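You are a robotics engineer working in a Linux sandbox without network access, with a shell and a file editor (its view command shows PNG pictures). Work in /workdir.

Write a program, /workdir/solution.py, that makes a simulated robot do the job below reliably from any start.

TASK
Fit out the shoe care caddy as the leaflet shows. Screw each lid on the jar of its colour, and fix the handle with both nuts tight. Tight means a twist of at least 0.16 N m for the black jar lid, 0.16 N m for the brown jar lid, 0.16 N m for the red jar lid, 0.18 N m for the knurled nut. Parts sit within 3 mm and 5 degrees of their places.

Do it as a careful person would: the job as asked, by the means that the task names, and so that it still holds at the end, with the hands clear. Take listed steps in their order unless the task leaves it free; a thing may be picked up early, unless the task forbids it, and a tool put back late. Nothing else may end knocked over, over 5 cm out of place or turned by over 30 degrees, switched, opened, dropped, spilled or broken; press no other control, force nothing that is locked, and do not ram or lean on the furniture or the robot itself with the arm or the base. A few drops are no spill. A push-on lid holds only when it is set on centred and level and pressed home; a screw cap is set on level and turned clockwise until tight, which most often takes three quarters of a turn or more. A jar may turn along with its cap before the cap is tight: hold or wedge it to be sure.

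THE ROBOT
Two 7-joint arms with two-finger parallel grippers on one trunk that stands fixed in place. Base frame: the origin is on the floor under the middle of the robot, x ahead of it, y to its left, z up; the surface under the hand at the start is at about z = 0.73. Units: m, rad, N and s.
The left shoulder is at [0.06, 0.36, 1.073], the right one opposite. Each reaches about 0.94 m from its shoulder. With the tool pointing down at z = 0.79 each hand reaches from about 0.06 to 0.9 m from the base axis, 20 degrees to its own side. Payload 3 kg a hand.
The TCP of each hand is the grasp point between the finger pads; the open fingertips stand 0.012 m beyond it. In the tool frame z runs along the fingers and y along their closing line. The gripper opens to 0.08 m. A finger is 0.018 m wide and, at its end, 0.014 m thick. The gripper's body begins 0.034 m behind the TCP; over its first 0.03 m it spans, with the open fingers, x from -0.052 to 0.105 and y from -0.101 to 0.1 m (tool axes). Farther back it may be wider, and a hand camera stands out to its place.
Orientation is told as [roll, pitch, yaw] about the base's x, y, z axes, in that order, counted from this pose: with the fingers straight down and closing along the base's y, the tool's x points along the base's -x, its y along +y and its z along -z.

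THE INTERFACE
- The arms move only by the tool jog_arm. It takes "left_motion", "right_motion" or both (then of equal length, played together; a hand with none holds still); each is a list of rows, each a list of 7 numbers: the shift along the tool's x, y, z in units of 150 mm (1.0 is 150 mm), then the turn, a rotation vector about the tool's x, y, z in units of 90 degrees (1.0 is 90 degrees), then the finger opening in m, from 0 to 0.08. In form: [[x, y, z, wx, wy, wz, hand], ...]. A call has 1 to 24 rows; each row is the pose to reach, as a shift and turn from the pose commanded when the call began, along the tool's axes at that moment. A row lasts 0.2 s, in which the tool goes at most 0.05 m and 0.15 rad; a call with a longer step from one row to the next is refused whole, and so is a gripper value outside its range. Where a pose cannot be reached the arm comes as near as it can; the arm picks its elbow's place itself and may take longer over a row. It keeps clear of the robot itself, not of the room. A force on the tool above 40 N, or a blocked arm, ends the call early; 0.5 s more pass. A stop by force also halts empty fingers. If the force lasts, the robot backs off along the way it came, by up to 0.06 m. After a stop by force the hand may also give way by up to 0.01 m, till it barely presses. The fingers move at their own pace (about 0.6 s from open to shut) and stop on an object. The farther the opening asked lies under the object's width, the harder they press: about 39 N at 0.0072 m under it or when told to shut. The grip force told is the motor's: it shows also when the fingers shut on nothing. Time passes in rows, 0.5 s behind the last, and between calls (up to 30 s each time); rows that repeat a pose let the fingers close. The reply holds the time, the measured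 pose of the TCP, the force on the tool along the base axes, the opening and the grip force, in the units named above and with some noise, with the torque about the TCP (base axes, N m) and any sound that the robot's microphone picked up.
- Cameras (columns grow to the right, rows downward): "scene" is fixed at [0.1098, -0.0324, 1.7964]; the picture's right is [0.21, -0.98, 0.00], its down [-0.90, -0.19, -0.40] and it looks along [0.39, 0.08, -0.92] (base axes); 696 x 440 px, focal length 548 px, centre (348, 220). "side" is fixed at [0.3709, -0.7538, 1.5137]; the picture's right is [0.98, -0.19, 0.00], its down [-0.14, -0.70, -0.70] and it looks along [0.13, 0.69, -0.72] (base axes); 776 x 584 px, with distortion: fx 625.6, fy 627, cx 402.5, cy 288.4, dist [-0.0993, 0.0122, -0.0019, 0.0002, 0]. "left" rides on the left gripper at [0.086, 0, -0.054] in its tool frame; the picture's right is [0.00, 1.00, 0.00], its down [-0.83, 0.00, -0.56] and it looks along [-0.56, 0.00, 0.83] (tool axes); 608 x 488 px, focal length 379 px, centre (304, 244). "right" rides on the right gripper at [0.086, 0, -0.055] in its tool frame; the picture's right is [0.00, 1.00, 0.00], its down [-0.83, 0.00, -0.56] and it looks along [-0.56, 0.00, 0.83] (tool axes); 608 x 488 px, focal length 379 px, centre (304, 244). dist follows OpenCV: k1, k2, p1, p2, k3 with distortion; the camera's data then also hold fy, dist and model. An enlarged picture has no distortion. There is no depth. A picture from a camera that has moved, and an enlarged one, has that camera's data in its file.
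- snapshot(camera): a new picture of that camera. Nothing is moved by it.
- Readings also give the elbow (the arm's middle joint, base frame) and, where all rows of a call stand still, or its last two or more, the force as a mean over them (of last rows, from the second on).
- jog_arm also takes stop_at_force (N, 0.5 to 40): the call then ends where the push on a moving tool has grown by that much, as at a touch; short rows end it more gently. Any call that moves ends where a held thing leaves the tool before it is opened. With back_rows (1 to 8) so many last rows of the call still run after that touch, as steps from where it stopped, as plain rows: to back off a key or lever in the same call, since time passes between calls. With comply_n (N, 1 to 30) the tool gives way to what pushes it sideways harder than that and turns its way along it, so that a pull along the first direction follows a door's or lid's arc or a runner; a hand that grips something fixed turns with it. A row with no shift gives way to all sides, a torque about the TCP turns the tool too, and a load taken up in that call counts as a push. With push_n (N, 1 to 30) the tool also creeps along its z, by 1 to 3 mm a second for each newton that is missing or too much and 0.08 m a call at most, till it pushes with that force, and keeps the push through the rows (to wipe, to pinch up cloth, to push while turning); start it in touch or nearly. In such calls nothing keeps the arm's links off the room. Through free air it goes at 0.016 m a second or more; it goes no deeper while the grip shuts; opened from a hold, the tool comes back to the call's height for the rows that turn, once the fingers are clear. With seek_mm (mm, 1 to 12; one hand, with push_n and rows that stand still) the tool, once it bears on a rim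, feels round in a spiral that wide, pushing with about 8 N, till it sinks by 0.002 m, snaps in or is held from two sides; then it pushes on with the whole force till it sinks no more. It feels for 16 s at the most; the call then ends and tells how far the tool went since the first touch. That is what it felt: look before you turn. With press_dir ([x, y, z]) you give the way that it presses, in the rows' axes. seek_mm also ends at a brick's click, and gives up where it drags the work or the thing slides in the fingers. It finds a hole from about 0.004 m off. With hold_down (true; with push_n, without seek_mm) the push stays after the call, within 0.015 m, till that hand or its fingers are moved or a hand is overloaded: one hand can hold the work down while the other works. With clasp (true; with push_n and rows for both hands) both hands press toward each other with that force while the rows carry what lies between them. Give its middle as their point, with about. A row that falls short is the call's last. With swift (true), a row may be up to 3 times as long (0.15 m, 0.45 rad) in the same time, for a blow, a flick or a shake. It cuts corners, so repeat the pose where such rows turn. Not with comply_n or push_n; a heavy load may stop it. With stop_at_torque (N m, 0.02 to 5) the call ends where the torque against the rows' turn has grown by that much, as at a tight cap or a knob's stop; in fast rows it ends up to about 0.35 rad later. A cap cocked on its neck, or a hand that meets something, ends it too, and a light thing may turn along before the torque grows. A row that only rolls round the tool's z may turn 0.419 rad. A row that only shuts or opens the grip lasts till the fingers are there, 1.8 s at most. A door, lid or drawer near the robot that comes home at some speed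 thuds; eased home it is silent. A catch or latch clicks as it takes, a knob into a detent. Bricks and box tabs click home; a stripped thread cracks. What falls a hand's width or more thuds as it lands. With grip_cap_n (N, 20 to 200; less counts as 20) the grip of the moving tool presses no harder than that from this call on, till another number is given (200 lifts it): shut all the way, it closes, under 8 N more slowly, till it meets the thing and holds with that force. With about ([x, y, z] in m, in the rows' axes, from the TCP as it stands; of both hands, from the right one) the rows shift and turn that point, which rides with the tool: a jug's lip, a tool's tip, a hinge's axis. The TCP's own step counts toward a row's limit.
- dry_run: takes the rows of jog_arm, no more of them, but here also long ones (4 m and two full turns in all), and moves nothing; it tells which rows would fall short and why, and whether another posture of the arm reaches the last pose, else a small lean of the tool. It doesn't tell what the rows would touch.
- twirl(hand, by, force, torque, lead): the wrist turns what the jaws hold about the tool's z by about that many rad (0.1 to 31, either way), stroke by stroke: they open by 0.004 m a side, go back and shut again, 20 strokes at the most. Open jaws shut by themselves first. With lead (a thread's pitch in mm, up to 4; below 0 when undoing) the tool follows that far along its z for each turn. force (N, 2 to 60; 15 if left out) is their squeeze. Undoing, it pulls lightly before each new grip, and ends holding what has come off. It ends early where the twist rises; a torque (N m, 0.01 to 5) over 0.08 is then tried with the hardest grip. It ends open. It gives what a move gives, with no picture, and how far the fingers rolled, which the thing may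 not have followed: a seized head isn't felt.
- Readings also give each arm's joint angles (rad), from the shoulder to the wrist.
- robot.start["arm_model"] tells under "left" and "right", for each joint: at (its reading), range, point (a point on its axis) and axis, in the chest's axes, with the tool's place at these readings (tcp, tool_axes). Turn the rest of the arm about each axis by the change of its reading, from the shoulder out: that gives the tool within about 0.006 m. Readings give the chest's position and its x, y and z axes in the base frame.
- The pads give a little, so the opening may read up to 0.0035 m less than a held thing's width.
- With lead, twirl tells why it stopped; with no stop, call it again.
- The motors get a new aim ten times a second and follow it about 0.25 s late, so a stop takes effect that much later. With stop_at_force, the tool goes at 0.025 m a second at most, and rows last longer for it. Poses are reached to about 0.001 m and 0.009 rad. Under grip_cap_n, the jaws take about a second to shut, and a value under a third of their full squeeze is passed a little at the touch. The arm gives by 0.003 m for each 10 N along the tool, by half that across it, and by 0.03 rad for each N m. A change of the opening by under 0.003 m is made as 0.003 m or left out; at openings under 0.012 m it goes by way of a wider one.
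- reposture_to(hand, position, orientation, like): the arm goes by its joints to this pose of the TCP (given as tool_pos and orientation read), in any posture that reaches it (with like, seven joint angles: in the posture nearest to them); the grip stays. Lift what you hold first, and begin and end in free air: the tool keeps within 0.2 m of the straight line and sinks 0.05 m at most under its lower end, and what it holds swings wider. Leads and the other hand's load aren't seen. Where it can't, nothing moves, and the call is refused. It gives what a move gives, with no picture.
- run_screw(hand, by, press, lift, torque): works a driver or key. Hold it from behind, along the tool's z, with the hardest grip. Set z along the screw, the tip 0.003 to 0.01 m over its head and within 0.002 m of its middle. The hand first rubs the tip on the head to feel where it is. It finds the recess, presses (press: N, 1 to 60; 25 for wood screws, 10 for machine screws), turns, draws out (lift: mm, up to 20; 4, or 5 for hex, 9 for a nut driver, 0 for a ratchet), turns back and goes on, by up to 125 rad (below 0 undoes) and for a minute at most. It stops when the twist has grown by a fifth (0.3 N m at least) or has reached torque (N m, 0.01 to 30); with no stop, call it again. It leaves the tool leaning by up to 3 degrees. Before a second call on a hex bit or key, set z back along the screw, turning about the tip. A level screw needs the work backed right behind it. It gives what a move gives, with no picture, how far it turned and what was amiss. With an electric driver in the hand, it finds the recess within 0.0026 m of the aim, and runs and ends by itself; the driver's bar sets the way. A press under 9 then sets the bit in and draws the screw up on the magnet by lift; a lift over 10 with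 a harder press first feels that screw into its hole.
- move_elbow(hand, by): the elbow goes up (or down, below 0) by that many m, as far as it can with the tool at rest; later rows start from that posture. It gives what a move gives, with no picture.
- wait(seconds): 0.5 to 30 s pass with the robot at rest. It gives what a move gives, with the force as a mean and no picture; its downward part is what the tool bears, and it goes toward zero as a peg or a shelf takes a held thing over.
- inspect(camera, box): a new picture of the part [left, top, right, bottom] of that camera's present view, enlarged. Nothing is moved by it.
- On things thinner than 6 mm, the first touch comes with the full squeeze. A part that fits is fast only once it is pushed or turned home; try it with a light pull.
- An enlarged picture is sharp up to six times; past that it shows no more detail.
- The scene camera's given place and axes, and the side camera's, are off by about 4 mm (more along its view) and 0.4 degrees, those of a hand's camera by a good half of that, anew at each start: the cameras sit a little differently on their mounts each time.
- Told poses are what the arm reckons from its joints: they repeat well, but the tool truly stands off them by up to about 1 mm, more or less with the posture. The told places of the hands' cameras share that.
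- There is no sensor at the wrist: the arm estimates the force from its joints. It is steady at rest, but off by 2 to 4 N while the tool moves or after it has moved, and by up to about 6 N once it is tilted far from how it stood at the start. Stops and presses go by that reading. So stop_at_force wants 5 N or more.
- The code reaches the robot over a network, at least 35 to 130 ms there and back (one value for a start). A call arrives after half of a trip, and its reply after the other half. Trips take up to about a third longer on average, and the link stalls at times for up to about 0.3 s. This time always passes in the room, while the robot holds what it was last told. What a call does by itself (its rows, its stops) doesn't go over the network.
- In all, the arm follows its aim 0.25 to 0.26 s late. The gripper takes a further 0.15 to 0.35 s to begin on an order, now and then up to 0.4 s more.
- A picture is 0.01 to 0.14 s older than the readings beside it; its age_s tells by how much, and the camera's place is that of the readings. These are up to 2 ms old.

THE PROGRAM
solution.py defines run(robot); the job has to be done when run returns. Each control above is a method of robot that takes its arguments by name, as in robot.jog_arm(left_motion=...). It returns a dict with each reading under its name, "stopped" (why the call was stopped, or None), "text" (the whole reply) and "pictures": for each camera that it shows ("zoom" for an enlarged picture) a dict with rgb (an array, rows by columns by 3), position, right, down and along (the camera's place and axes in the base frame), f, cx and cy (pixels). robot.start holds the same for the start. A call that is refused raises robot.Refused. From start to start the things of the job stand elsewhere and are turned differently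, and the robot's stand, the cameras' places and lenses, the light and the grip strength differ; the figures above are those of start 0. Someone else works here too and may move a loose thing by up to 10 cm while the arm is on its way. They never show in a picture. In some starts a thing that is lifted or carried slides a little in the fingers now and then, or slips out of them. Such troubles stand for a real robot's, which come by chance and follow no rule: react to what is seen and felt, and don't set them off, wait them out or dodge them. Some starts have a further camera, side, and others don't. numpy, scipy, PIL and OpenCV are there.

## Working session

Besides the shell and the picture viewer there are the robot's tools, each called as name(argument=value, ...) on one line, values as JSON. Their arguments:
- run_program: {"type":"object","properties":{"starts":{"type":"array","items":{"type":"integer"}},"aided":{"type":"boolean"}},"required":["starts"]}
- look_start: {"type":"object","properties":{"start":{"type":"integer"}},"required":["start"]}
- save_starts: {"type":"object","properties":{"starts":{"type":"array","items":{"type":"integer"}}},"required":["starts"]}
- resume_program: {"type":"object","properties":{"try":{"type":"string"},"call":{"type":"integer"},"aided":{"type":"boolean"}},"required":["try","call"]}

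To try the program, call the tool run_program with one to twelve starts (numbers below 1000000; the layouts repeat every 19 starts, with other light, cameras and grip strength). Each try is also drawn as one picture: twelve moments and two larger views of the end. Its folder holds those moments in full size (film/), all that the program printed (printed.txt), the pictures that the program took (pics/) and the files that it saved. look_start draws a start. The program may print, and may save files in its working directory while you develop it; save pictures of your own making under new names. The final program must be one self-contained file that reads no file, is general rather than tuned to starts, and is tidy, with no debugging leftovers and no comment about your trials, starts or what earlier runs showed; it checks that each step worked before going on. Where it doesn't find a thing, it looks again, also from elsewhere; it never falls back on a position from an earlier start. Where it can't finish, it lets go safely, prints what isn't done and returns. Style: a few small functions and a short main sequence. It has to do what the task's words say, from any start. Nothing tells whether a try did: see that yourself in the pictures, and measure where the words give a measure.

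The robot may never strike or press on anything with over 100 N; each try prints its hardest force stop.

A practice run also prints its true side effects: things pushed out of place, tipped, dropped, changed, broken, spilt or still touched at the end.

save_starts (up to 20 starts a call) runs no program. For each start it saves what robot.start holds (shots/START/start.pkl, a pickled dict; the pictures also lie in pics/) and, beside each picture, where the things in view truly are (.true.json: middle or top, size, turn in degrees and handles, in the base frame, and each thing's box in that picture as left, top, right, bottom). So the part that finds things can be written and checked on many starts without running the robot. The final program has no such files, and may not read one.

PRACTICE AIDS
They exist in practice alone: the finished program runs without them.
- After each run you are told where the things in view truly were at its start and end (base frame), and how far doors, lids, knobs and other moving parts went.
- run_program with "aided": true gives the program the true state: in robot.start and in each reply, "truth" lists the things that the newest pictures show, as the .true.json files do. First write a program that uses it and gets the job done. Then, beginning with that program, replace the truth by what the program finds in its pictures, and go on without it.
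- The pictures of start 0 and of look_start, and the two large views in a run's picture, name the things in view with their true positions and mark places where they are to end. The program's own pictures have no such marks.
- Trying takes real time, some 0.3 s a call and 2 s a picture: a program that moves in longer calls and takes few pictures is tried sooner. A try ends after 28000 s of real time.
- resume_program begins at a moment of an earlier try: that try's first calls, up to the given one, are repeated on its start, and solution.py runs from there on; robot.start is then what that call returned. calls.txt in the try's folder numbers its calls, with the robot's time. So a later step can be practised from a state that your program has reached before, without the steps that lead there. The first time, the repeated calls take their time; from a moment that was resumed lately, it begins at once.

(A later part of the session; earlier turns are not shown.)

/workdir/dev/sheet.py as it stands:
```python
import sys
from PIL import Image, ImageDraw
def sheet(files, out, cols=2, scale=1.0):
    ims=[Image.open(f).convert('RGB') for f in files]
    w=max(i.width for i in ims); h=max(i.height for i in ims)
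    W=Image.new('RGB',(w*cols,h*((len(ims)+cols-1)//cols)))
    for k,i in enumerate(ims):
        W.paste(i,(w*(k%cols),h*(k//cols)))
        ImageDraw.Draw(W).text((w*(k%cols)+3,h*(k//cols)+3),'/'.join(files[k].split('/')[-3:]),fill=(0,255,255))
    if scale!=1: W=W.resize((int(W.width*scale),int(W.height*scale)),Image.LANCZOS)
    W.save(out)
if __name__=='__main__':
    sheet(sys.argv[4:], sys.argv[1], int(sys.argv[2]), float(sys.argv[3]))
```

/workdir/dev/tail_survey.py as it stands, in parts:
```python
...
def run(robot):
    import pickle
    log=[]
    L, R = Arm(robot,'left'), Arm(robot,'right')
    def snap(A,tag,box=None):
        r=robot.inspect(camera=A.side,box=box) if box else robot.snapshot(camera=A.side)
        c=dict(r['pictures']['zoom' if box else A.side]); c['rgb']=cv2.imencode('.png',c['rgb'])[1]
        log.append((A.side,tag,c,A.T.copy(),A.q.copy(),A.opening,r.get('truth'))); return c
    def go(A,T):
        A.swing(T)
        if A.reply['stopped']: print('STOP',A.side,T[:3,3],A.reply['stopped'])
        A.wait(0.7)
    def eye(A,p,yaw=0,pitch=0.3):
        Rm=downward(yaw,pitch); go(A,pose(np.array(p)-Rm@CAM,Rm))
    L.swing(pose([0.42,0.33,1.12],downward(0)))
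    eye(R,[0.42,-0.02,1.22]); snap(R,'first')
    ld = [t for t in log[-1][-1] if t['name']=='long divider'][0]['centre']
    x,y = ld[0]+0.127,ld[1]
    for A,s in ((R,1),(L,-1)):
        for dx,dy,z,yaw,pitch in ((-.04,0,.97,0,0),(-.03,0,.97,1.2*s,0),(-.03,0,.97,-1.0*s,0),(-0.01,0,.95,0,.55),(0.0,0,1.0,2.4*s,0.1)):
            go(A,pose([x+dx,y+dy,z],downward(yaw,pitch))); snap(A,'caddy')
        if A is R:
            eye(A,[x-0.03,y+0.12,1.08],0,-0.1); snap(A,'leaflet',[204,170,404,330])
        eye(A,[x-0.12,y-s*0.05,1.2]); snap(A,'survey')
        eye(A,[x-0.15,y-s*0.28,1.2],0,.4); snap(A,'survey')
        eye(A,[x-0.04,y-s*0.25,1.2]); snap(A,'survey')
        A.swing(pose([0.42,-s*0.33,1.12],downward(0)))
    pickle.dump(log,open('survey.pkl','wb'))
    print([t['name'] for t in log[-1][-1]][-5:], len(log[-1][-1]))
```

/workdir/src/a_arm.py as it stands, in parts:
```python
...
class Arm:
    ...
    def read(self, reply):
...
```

run_program(starts=[1,2,3,4,5,6,7,8,9], aided=true)

```text
start 1: the program ran to its end; ended at 76 s after 57 calls; force stops 0; side effects: none; picture: runs/009_start1/film.png
truly, at the start (base frame, m): long divider middle [0.441, -0.059, 0.763], turned -90.0 degrees; short divider middle [0.473, -0.264, 0.763], turned -90.0 degrees; short divider middle [0.473, -0.306, 0.763], turned -90.0 degrees; short divider middle [0.473, -0.348, 0.763], turned -90.0 degrees; black cream jar middle [0.63, 0.348, 0.761], turned -96.0 degrees; black cream dauber middle [0.388, -0.284, 0.789], turned -90.0 degrees; brown cream jar middle [0.538, 0.286, 0.766], turned -90.0 degrees; brown cream dauber middle [0.388, -0.339, 0.789], turned -90.0 degrees; red cream jar middle [0.436, 0.271, 0.766], turned -80.0 degrees; red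 cream dauber middle [0.388, -0.394, 0.789], turned -90.0 degrees; dauber block middle [0.558, -0.304, 0.763], turned -90.0 degrees; shine sponge middle [0.701, -0.067, 0.76], turned 63.0 degrees; horsehair brush middle [0.573, -0.411, 0.763], turned 0.0 degrees; caddy handle middle [0.385, -0.059, 0.748], turned -90.0 degrees; black jar lid middle [0.667, 0.205, 0.748], turned -173.0 degrees; brown jar lid middle [0.528, 0.159, 0.748], turned -105.0 degrees
truly, at the end (base frame, m): long divider middle [0.441, -0.059, 0.763], turned -90.0 degrees; short divider middle [0.473, -0.264, 0.763], turned -90.0 degrees; short divider middle [0.473, -0.306, 0.763], turned -90.0 degrees; short divider middle [0.473, -0.348, 0.763], turned -90.0 degrees; black cream jar middle [0.63, 0.348, 0.761], turned -96.0 degrees; black cream dauber middle [0.388, -0.284, 0.789], turned -90.0 degrees; brown cream jar middle [0.538, 0.286, 0.766], turned -90.0 degrees; brown cream dauber middle [0.388, -0.339, 0.789], turned -90.0 degrees; red cream jar middle [0.436, 0.271, 0.766], turned -80.0 degrees; red cream dauber middle [0.388, -0.394, 0.789], turned -90.0 degrees; dauber block middle [0.558, -0.304, 0.763], turned -90.0 degrees; shine sponge middle [0.701, -0.067, 0.76], turned 63.0 degrees; horsehair brush middle [0.573, -0.411, 0.763], turned 0.0 degrees; caddy handle middle [0.385, -0.059, 0.748], turned -90.0 degrees; black jar lid middle [0.667, 0.205, 0.748], turned -173.0 degrees; brown jar lid middle [0.528, 0.159, 0.748], turned -105.0 degrees
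['shine sponge', 'horsehair brush', 'caddy handle', 'black jar lid', 'brown jar lid'] 16

start 2: the program ran to its end; ended at 78 s after 57 calls; force stops 0; side effects: none; picture: runs/009_start2/film.png
truly, at the start (base frame, m): long divider middle [0.391, 0.041, 0.763], turned -90.0 degrees; short divider middle [0.423, -0.164, 0.763], turned -90.0 degrees; short divider middle [0.423, -0.206, 0.763], turned -90.0 degrees; short divider middle [0.423, -0.248, 0.763], turned -90.0 degrees; black cream jar middle [0.649, 0.39, 0.76], turned -2.0 degrees; black cream dauber middle [0.338, -0.184, 0.789], turned -90.0 degrees; brown cream jar middle [0.476, 0.407, 0.766], turned -166.0 degrees; brown cream dauber middle [0.338, -0.239, 0.789], turned -90.0 degrees; red cream jar middle [0.379, 0.365, 0.766], turned -4.0 degrees; red cream dauber middle [0.338, -0.294, 0.789], turned -90.0 degrees; dauber block middle [0.592, -0.16, 0.763], turned -170.0 degrees; shine sponge middle [0.677, -0.058, 0.754], turned 63.0 degrees; horsehair brush middle [0.573, -0.299, 0.763], turned 127.0 degrees; caddy handle middle [0.335, 0.041, 0.748], turned -90.0 degrees; black jar lid middle [0.626, 0.274, 0.747], turned -95.0 degrees; brown jar lid middle [0.515, 0.263, 0.748], turned -172.0 degrees
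truly, at the end (base frame, m): long divider middle [0.391, 0.041, 0.763], turned -90.0 degrees; short divider middle [0.423, -0.164, 0.763], turned -90.0 degrees; short divider middle [0.423, -0.206, 0.763], turned -90.0 degrees; short divider middle [0.423, -0.248, 0.763], turned -90.0 degrees; black cream jar middle [0.649, 0.39, 0.76], turned -2.0 degrees; black cream dauber middle [0.338, -0.184, 0.789], turned -90.0 degrees; brown cream jar middle [0.476, 0.407, 0.766], turned -166.0 degrees; brown cream dauber middle [0.338, -0.239, 0.789], turned -90.0 degrees; red cream jar middle [0.379, 0.365, 0.766], turned -4.0 degrees; red cream dauber middle [0.338, -0.294, 0.789], turned -90.0 degrees; dauber block middle [0.592, -0.16, 0.763], turned -170.0 degrees; shine sponge middle [0.677, -0.058, 0.754], turned 63.0 degrees; horsehair brush middle [0.573, -0.299, 0.763], turned 127.0 degrees; caddy handle middle [0.335, 0.041, 0.748], turned -90.0 degrees; black jar lid middle [0.626, 0.274, 0.747], turned -95.0 degrees; brown jar lid middle [0.515, 0.263, 0.748], turned -172.0 degrees
['shine sponge', 'horsehair brush', 'caddy handle', 'black jar lid', 'brown jar lid'] 16

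start 3: the program ran to its end; ended at 76 s after 57 calls; force stops 0; side effects: none; picture: runs/009_start3/film.png
truly, at the start (base frame, m): long divider middle [0.391, -0.109, 0.763], turned -90.0 degrees; short divider middle [0.423, -0.314, 0.763], turned -90.0 degrees; short divider middle [0.423, -0.356, 0.763], turned -90.0 degrees; short divider middle [0.423, -0.398, 0.763], turned -90.0 degrees; black cream jar middle [0.619, 0.297, 0.762], turned -5.0 degrees; black cream dauber middle [0.338, -0.334, 0.789], turned -90.0 degrees; brown cream jar middle [0.466, 0.296, 0.762], turned -117.0 degrees; brown cream dauber middle [0.338, -0.389, 0.789], turned -90.0 degrees; red cream jar middle [0.29, 0.268, 0.762], turned -12.0 degrees; red cream dauber middle [0.338, -0.444, 0.789], turned -90.0 degrees; dauber block middle [0.513, -0.423, 0.763], turned 85.0 degrees; shine sponge middle [0.674, -0.277, 0.754], turned 90.0 degrees; horsehair brush middle [0.689, -0.166, 0.757], turned -42.0 degrees; caddy handle middle [0.314, -0.122, 0.748], turned -88.0 degrees; black jar lid middle [0.631, 0.173, 0.746], turned 179.0 degrees; brown jar lid middle [0.488, 0.136, 0.748], turned -90.0 degrees
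truly, at the end (base frame, m): long divider middle [0.391, -0.109, 0.763], turned -90.0 degrees; short divider middle [0.423, -0.314, 0.763], turned -90.0 degrees; short divider middle [0.423, -0.356, 0.763], turned -90.0 degrees; short divider middle [0.423, -0.398, 0.763], turned -90.0 degrees; black cream jar middle [0.619, 0.297, 0.762], turned -5.0 degrees; black cream dauber middle [0.338, -0.334, 0.789], turned -90.0 degrees; brown cream jar middle [0.466, 0.296, 0.762], turned -117.0 degrees; brown cream dauber middle [0.338, -0.389, 0.789], turned -90.0 degrees; red cream jar middle [0.29, 0.268, 0.762], turned -12.0 degrees; red cream dauber middle [0.338, -0.444, 0.789], turned -90.0 degrees; dauber block middle [0.513, -0.423, 0.763], turned 85.0 degrees; shine sponge middle [0.674, -0.277, 0.754], turned 90.0 degrees; horsehair brush middle [0.689, -0.166, 0.757], turned -42.0 degrees; caddy handle middle [0.314, -0.122, 0.748], turned -88.0 degrees; black jar lid middle [0.631, 0.173, 0.746], turned 179.0 degrees; brown jar lid middle [0.488, 0.136, 0.748], turned -90.0 degrees
['shine sponge', 'horsehair brush', 'caddy handle', 'black jar lid', 'brown jar lid'] 16

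start 4: the program crashed; ended at 24 s after 19 calls; force stops 0; side effects: none; picture: runs/009_start4/film.png
truly, at the start (base frame, m): long divider middle [0.441, 0.091, 0.763], turned -90.0 degrees; short divider middle [0.473, -0.114, 0.763], turned -90.0 degrees; short divider middle [0.473, -0.156, 0.763], turned -90.0 degrees; short divider middle [0.473, -0.198, 0.763], turned -90.0 degrees; black cream jar middle [0.698, 0.459, 0.76], turned 4.0 degrees; black cream dauber middle [0.388, -0.134, 0.789], turned -90.0 degrees; brown cream jar middle [0.525, 0.469, 0.766], turned -107.0 degrees; brown cream dauber middle [0.388, -0.189, 0.789], turned -90.0 degrees; red cream jar middle [0.358, 0.403, 0.766], turned -88.0 degrees; red cream dauber middle [0.388, -0.244, 0.789], turned -90.0 degrees; dauber block middle [0.558, -0.154, 0.763], turned -90.0 degrees; shine sponge middle [0.715, 0.049, 0.754], turned 52.0 degrees; horsehair brush middle [0.692, -0.261, 0.761], turned 15.0 degrees; caddy handle middle [0.385, 0.091, 0.748], turned -90.0 degrees; black jar lid middle [0.651, 0.324, 0.748], turned -172.0 degrees; brown jar lid middle [0.542, 0.294, 0.748], turned -13.0 degrees
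truly, at the end (base frame, m): long divider middle [0.441, 0.091, 0.763], turned -90.0 degrees; short divider middle [0.473, -0.114, 0.763], turned -90.0 degrees; short divider middle [0.473, -0.156, 0.763], turned -90.0 degrees; short divider middle [0.473, -0.198, 0.763], turned -90.0 degrees; black cream jar middle [0.698, 0.459, 0.76], turned 4.0 degrees; black cream dauber middle [0.388, -0.134, 0.789], turned -90.0 degrees; brown cream jar middle [0.525, 0.469, 0.766], turned -107.0 degrees; brown cream dauber middle [0.388, -0.189, 0.789], turned -90.0 degrees; red cream jar middle [0.358, 0.403, 0.766], turned -88.0 degrees; red cream dauber middle [0.388, -0.244, 0.789], turned -90.0 degrees; dauber block middle [0.558, -0.154, 0.763], turned -90.0 degrees; shine sponge middle [0.715, 0.049, 0.754], turned 52.0 degrees; horsehair brush middle [0.692, -0.261, 0.761], turned 15.0 degrees; caddy handle middle [0.385, 0.091, 0.748], turned -90.0 degrees; black jar lid middle [0.651, 0.324, 0.748], turned -172.0 degrees; brown jar lid middle [0.542, 0.294, 0.748], turned -13.0 degrees
Traceback (most recent call last):
  File "solution.py", line 161, in run
    eye(A,[x-0.03,y+0.12,1.08],0,-0.1); snap(A,'leaflet',[204,170,404,330])
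    ~~~^^^^^^^^^^^^^^^^^^^^^^^^^^^^^^^
  File "solution.py", line 152, in eye
    Rm=downward(yaw,pitch); go(A,pose(np.array(p)-Rm@CAM,Rm))
                            ~~^^^^^^^^^^^^^^^^^^^^^^^^^^^^^^^
  File "solution.py", line 148, in go
    A.swing(T)
    ~~~~~~~^^^
  File "solution.py", line 135, in swing
    raise Trouble(f"the {self.side} hand cannot reach {goal[:3, 3].round(3)}")
<run_path>.Trouble: the right hand cannot reach [0.629 0.211 1.034]

start 5: the program ran to its end; ended at 74 s after 57 calls; force stops 0; side effects: none; picture: runs/009_start5/film.png
truly, at the start (base frame, m): long divider middle [0.391, 0.041, 0.763], turned -90.0 degrees; short divider middle [0.423, -0.164, 0.763], turned -90.0 degrees; short divider middle [0.423, -0.206, 0.763], turned -90.0 degrees; short divider middle [0.423, -0.248, 0.763], turned -90.0 degrees; black cream jar middle [0.64, 0.364, 0.761], turned 17.0 degrees; black cream dauber middle [0.338, -0.184, 0.789], turned -90.0 degrees; brown cream jar middle [0.53, 0.4, 0.766], turned -108.0 degrees; brown cream dauber middle [0.338, -0.239, 0.789], turned -90.0 degrees; red cream jar middle [0.398, 0.386, 0.766], turned -90.0 degrees; red cream dauber middle [0.338, -0.294, 0.789], turned -90.0 degrees; dauber block middle [0.616, -0.314, 0.763], turned 173.0 degrees; shine sponge middle [0.64, -0.228, 0.762], turned 136.0 degrees; horsehair brush middle [0.445, -0.321, 0.763], turned 172.0 degrees; caddy handle middle [0.335, 0.041, 0.748], turned -90.0 degrees; black jar lid middle [0.614, 0.27, 0.748], turned -169.0 degrees; brown jar lid middle [0.488, 0.286, 0.748], turned -90.0 degrees
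truly, at the end (base frame, m): long divider middle [0.391, 0.041, 0.763], turned -90.0 degrees; short divider middle [0.423, -0.164, 0.763], turned -90.0 degrees; short divider middle [0.423, -0.206, 0.763], turned -90.0 degrees; short divider middle [0.423, -0.248, 0.763], turned -90.0 degrees; black cream jar middle [0.64, 0.364, 0.761], turned 17.0 degrees; black cream dauber middle [0.338, -0.184, 0.789], turned -90.0 degrees; brown cream jar middle [0.53, 0.4, 0.766], turned -108.0 degrees; brown cream dauber middle [0.338, -0.239, 0.789], turned -90.0 degrees; red cream jar middle [0.398, 0.386, 0.766], turned -90.0 degrees; red cream dauber middle [0.338, -0.294, 0.789], turned -90.0 degrees; dauber block middle [0.616, -0.314, 0.763], turned 173.0 degrees; shine sponge middle [0.64, -0.228, 0.762], turned 136.0 degrees; horsehair brush middle [0.445, -0.321, 0.763], turned 172.0 degrees; caddy handle middle [0.335, 0.041, 0.748], turned -90.0 degrees; black jar lid middle [0.614, 0.27, 0.748], turned -169.0 degrees; brown jar lid middle [0.488, 0.286, 0.748], turned -90.0 degrees
['shine sponge', 'horsehair brush', 'caddy handle', 'black jar lid', 'brown jar lid'] 16

start 6: the program ran to its end; ended at 78 s after 57 calls; force stops 0; side effects: none; picture: runs/009_start6/film.png
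truly, at the start (base frame, m): long divider middle [0.441, 0.041, 0.763], turned -90.0 degrees; short divider middle [0.473, -0.164, 0.763], turned -90.0 degrees; short divider middle [0.473, -0.206, 0.763], turned -90.0 degrees; short divider middle [0.473, -0.248, 0.763], turned -90.0 degrees; black cream jar middle [0.64, 0.371, 0.766], turned 178.0 degrees; black cream dauber middle [0.388, -0.184, 0.789], turned -90.0 degrees; brown cream jar middle [0.549, 0.429, 0.766], turned 11.0 degrees; brown cream dauber middle [0.388, -0.239, 0.789], turned -90.0 degrees; red cream jar middle [0.462, 0.371, 0.766], turned 77.0 degrees; red cream dauber middle [0.388, -0.294, 0.789], turned -90.0 degrees; dauber block middle [0.624, -0.219, 0.763], turned 153.0 degrees; shine sponge middle [0.712, 0.059, 0.754], turned -148.0 degrees; horsehair brush middle [0.573, -0.311, 0.763], turned 0.0 degrees; caddy handle middle [0.385, 0.041, 0.748], turned -90.0 degrees; black jar lid middle [0.689, 0.216, 0.744], turned -103.0 degrees; brown jar lid middle [0.53, 0.278, 0.748], turned -122.0 degrees
truly, at the end (base frame, m): long divider middle [0.441, 0.041, 0.763], turned -90.0 degrees; short divider middle [0.473, -0.164, 0.763], turned -90.0 degrees; short divider middle [0.473, -0.206, 0.763], turned -90.0 degrees; short divider middle [0.473, -0.248, 0.763], turned -90.0 degrees; black cream jar middle [0.64, 0.371, 0.766], turned 178.0 degrees; black cream dauber middle [0.388, -0.184, 0.789], turned -90.0 degrees; brown cream jar middle [0.549, 0.429, 0.766], turned 11.0 degrees; brown cream dauber middle [0.388, -0.239, 0.789], turned -90.0 degrees; red cream jar middle [0.462, 0.371, 0.766], turned 77.0 degrees; red cream dauber middle [0.388, -0.294, 0.789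], turned -90.0 degrees; dauber block middle [0.624, -0.219, 0.763], turned 153.0 degrees; shine sponge middle [0.712, 0.059, 0.754], turned -148.0 degrees; horsehair brush middle [0.573, -0.311, 0.763], turned 0.0 degrees; caddy handle middle [0.385, 0.041, 0.748], turned -90.0 degrees; black jar lid middle [0.689, 0.216, 0.744], turned -103.0 degrees; brown jar lid middle [0.53, 0.278, 0.748], turned -122.0 degrees
['shine sponge', 'horsehair brush', 'caddy handle', 'black jar lid', 'brown jar lid'] 16

start 7: the program ran to its end; ended at 76 s after 57 calls; force stops 0; side effects: none; picture: runs/009_start7/film.png
truly, at the start (base frame, m): long divider middle [0.341, -0.109, 0.763], turned -90.0 degrees; short divider middle [0.373, -0.314, 0.763], turned -90.0 degrees; short divider middle [0.373, -0.356, 0.763], turned -90.0 degrees; short divider middle [0.373, -0.398, 0.763], turned -90.0 degrees; black cream jar middle [0.532, 0.195, 0.766], turned -90.0 degrees; black cream dauber middle [0.288, -0.334, 0.789], turned -90.0 degrees; brown cream jar middle [0.438, 0.236, 0.766], turned -90.0 degrees; brown cream dauber middle [0.288, -0.389, 0.789], turned -90.0 degrees; red cream jar middle [0.257, 0.268, 0.766], turned 175.0 degrees; red cream dauber middle [0.288, -0.444, 0.789], turned -90.0 degrees; dauber block middle [0.639, -0.243, 0.752], turned 90.0 degrees; shine sponge middle [0.489, -0.367, 0.765], turned -39.0 degrees; horsehair brush middle [0.473, -0.461, 0.763], turned 0.0 degrees; caddy handle middle [0.285, -0.109, 0.748], turned -90.0 degrees; black jar lid middle [0.592, 0.095, 0.743], turned 112.0 degrees; brown jar lid middle [0.448, 0.113, 0.748], turned 75.0 degrees
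truly, at the end (base frame, m): long divider middle [0.341, -0.109, 0.763], turned -90.0 degrees; short divider middle [0.373, -0.314, 0.763], turned -90.0 degrees; short divider middle [0.373, -0.356, 0.763], turned -90.0 degrees; short divider middle [0.373, -0.398, 0.763], turned -90.0 degrees; black cream jar middle [0.532, 0.195, 0.766], turned -90.0 degrees; black cream dauber middle [0.288, -0.334, 0.789], turned -90.0 degrees; brown cream jar middle [0.438, 0.236, 0.766], turned -90.0 degrees; brown cream dauber middle [0.288, -0.389, 0.789], turned -90.0 degrees; red cream jar middle [0.257, 0.268, 0.766], turned 175.0 degrees; red cream dauber middle [0.288, -0.444, 0.789], turned -90.0 degrees; dauber block middle [0.639, -0.243, 0.752], turned 90.0 degrees; shine sponge middle [0.489, -0.367, 0.765], turned -39.0 degrees; horsehair brush middle [0.473, -0.461, 0.763], turned 0.0 degrees; caddy handle middle [0.285, -0.109, 0.748], turned -90.0 degrees; black jar lid middle [0.592, 0.095, 0.743], turned 112.0 degrees; brown jar lid middle [0.448, 0.113, 0.748], turned 75.0 degrees
['shine sponge', 'horsehair brush', 'caddy handle', 'black jar lid', 'brown jar lid'] 16

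start 8: the program crashed; ended at 25 s after 20 calls; force stops 0; side effects: none; picture: runs/009_start8/film.png
truly, at the start (base frame, m): long divider middle [0.341, 0.091, 0.763], turned -90.0 degrees; short divider middle [0.373, -0.114, 0.763], turned -90.0 degrees; short divider middle [0.373, -0.156, 0.763], turned -90.0 degrees; short divider middle [0.373, -0.198, 0.763], turned -90.0 degrees; black cream jar middle [0.6, 0.465, 0.76], turned 3.0 degrees; black cream dauber middle [0.288, -0.134, 0.789], turned -90.0 degrees; brown cream jar middle [0.416, 0.415, 0.766], turned 167.0 degrees; brown cream dauber middle [0.288, -0.189, 0.789], turned -90.0 degrees; red cream jar middle [0.308, 0.447, 0.766], turned -173.0 degrees; red cream dauber middle [0.288, -0.244, 0.789], turned -90.0 degrees; dauber block middle [0.455, -0.13, 0.763], turned 101.0 degrees; shine sponge middle [0.625, 0.011, 0.754], turned -161.0 degrees; horsehair brush middle [0.473, -0.261, 0.763], turned 0.0 degrees; caddy handle middle [0.285, 0.091, 0.748], turned -90.0 degrees; black jar lid middle [0.518, 0.384, 0.748], turned 73.0 degrees; brown jar lid middle [0.438, 0.336, 0.748], turned -90.0 degrees
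truly, at the end (base frame, m): long divider middle [0.341, 0.091, 0.763], turned -90.0 degrees; short divider middle [0.373, -0.114, 0.763], turned -90.0 degrees; short divider middle [0.373, -0.156, 0.763], turned -90.0 degrees; short divider middle [0.373, -0.198, 0.763], turned -90.0 degrees; black cream jar middle [0.6, 0.465, 0.76], turned 3.0 degrees; black cream dauber middle [0.288, -0.134, 0.789], turned -90.0 degrees; brown cream jar middle [0.416, 0.415, 0.766], turned 167.0 degrees; brown cream dauber middle [0.288, -0.189, 0.789], turned -90.0 degrees; red cream jar middle [0.308, 0.447, 0.766], turned -173.0 degrees; red cream dauber middle [0.288, -0.244, 0.789], turned -90.0 degrees; dauber block middle [0.455, -0.13, 0.763], turned 101.0 degrees; shine sponge middle [0.625, 0.011, 0.754], turned -161.0 degrees; horsehair brush middle [0.473, -0.261, 0.763], turned 0.0 degrees; caddy handle middle [0.285, 0.091, 0.748], turned -90.0 degrees; black jar lid middle [0.518, 0.384, 0.748], turned 73.0 degrees; brown jar lid middle [0.438, 0.336, 0.748], turned -90.0 degrees
Traceback (most recent call last):
  File "solution.py", line 161, in run
    eye(A,[x-0.03,y+0.12,1.08],0,-0.1); snap(A,'leaflet',[204,170,404,330])
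    ~~~^^^^^^^^^^^^^^^^^^^^^^^^^^^^^^^
  File "solution.py", line 152, in eye
    Rm=downward(yaw,pitch); go(A,pose(np.array(p)-Rm@CAM,Rm))
                            ~~^^^^^^^^^^^^^^^^^^^^^^^^^^^^^^^
  File "solution.py", line 148, in go
    A.swing(T)
    ~~~~~~~^^^
  File "solution.py", line 137, in swing
    self.read(self.robot.reposture_to(hand=self.side, position=goal[:3, 3].tolist(), orientation=angles.tolist(), like=q.tolist()))
              ~~~~~~~~~~~~~~~~~~~~~~~^^^^^^^^^^^^^^^^^^^^^^^^^^^^^^^^^^^^^^^^^^^^^^^^^^^^^^^^^^^^^^^^^^^^^^^^^^^^^^^^^^^^^^^^^^^^^
Refused: it found no way there; nothing moved

start 9: the program ran to its end; ended at 77 s after 57 calls; force stops 0; side effects: none; picture: runs/009_start9/film.png
truly, at the start (base frame, m): long divider middle [0.341, -0.109, 0.763], turned -90.0 degrees; short divider middle [0.373, -0.314, 0.763], turned -90.0 degrees; short divider middle [0.373, -0.356, 0.763], turned -90.0 degrees; short divider middle [0.373, -0.398, 0.763], turned -90.0 degrees; black cream jar middle [0.558, 0.26, 0.766], turned 57.0 degrees; black cream dauber middle [0.288, -0.334, 0.789], turned -90.0 degrees; brown cream jar middle [0.438, 0.236, 0.766], turned -90.0 degrees; brown cream dauber middle [0.288, -0.389, 0.789], turned -90.0 degrees; red cream jar middle [0.348, 0.236, 0.766], turned -90.0 degrees; red cream dauber middle [0.288, -0.444, 0.789], turned -90.0 degrees; dauber block middle [0.458, -0.354, 0.763], turned -90.0 degrees; shine sponge middle [0.543, -0.384, 0.765], turned -143.0 degrees; horsehair brush middle [0.473, -0.461, 0.763], turned 0.0 degrees; caddy handle middle [0.285, -0.109, 0.748], turned -90.0 degrees; black jar lid middle [0.533, 0.116, 0.748], turned -109.0 degrees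; brown jar lid middle [0.586, -0.046, 0.744], turned 78.0 degrees
truly, at the end (base frame, m): long divider middle [0.341, -0.109, 0.763], turned -90.0 degrees; short divider middle [0.373, -0.314, 0.763], turned -90.0 degrees; short divider middle [0.373, -0.356, 0.763], turned -90.0 degrees; short divider middle [0.373, -0.398, 0.763], turned -90.0 degrees; black cream jar middle [0.558, 0.26, 0.766], turned 57.0 degrees; black cream dauber middle [0.288, -0.334, 0.789], turned -90.0 degrees; brown cream jar middle [0.438, 0.236, 0.766], turned -90.0 degrees; brown cream dauber middle [0.288, -0.389, 0.789], turned -90.0 degrees; red cream jar middle [0.348, 0.236, 0.766], turned -90.0 degrees; red cream dauber middle [0.288, -0.444, 0.789], turned -90.0 degrees; dauber block middle [0.458, -0.354, 0.763], turned -90.0 degrees; shine sponge middle [0.543, -0.384, 0.765], turned -143.0 degrees; horsehair brush middle [0.473, -0.461, 0.763], turned 0.0 degrees; caddy handle middle [0.285, -0.109, 0.748], turned -90.0 degrees; black jar lid middle [0.533, 0.116, 0.748], turned -109.0 degrees; brown jar lid middle [0.586, -0.046, 0.744], turned 78.0 degrees
['shine sponge', 'horsehair brush', 'caddy handle', 'black jar lid', 'brown jar lid'] 16
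```

```bash
cd /workdir && python3 dev/sheet.py pics/a.png 4 0.7 runs/009_start*/pics/*zoom.png; python3 - <<'EOF'
import re
t=open('/workdir/dev/tail_survey.py').read()
t=t.replace("""        if A is R:
            eye(A,[x-0.03,y+0.12,1.08],0,-0.1)""","""        if A is L:
            eye(A,[x-0.03,y+0.12,1.08],0,-0.1)""")
open('/workdir/dev/tail_survey.py','w').write(t)
EOF
cat src/a_arm.py dev/tail_survey.py > solution.py; python3 - <<'EOF'
txt=open('/workdir/truth_all.txt').read().split('--- ')[1:]
for t in txt:
    s=int(t.split()[0]); l=[x for x in t.split('\n') if 'long divider' in x]
    print(s,l[0].split('[')[1][:14] if l else None,end=' | ')
EOF
```

```text
0 0.441, -0.009, | 1 0.441, -0.059, | 2 0.391, 0.041,  | 3 0.391, -0.109, | 4 0.441, 0.091,  | 5 0.391, 0.041,  | 6 0.441, 0.041,  | 7 0.341, -0.109, | 8 0.341, 0.091,  | 9 0.341, -0.109, | 10 0.491, -0.059, | 11 0.391, -0.059, | 12 0.541, -0.059, | 13 0.391, -0.009, | 14 0.441, -0.009, | 15 0.341, 0.041,  | 16 0.491, -0.009, | 17 0.491, -0.009, | 18 0.541, -0.059, | 
```

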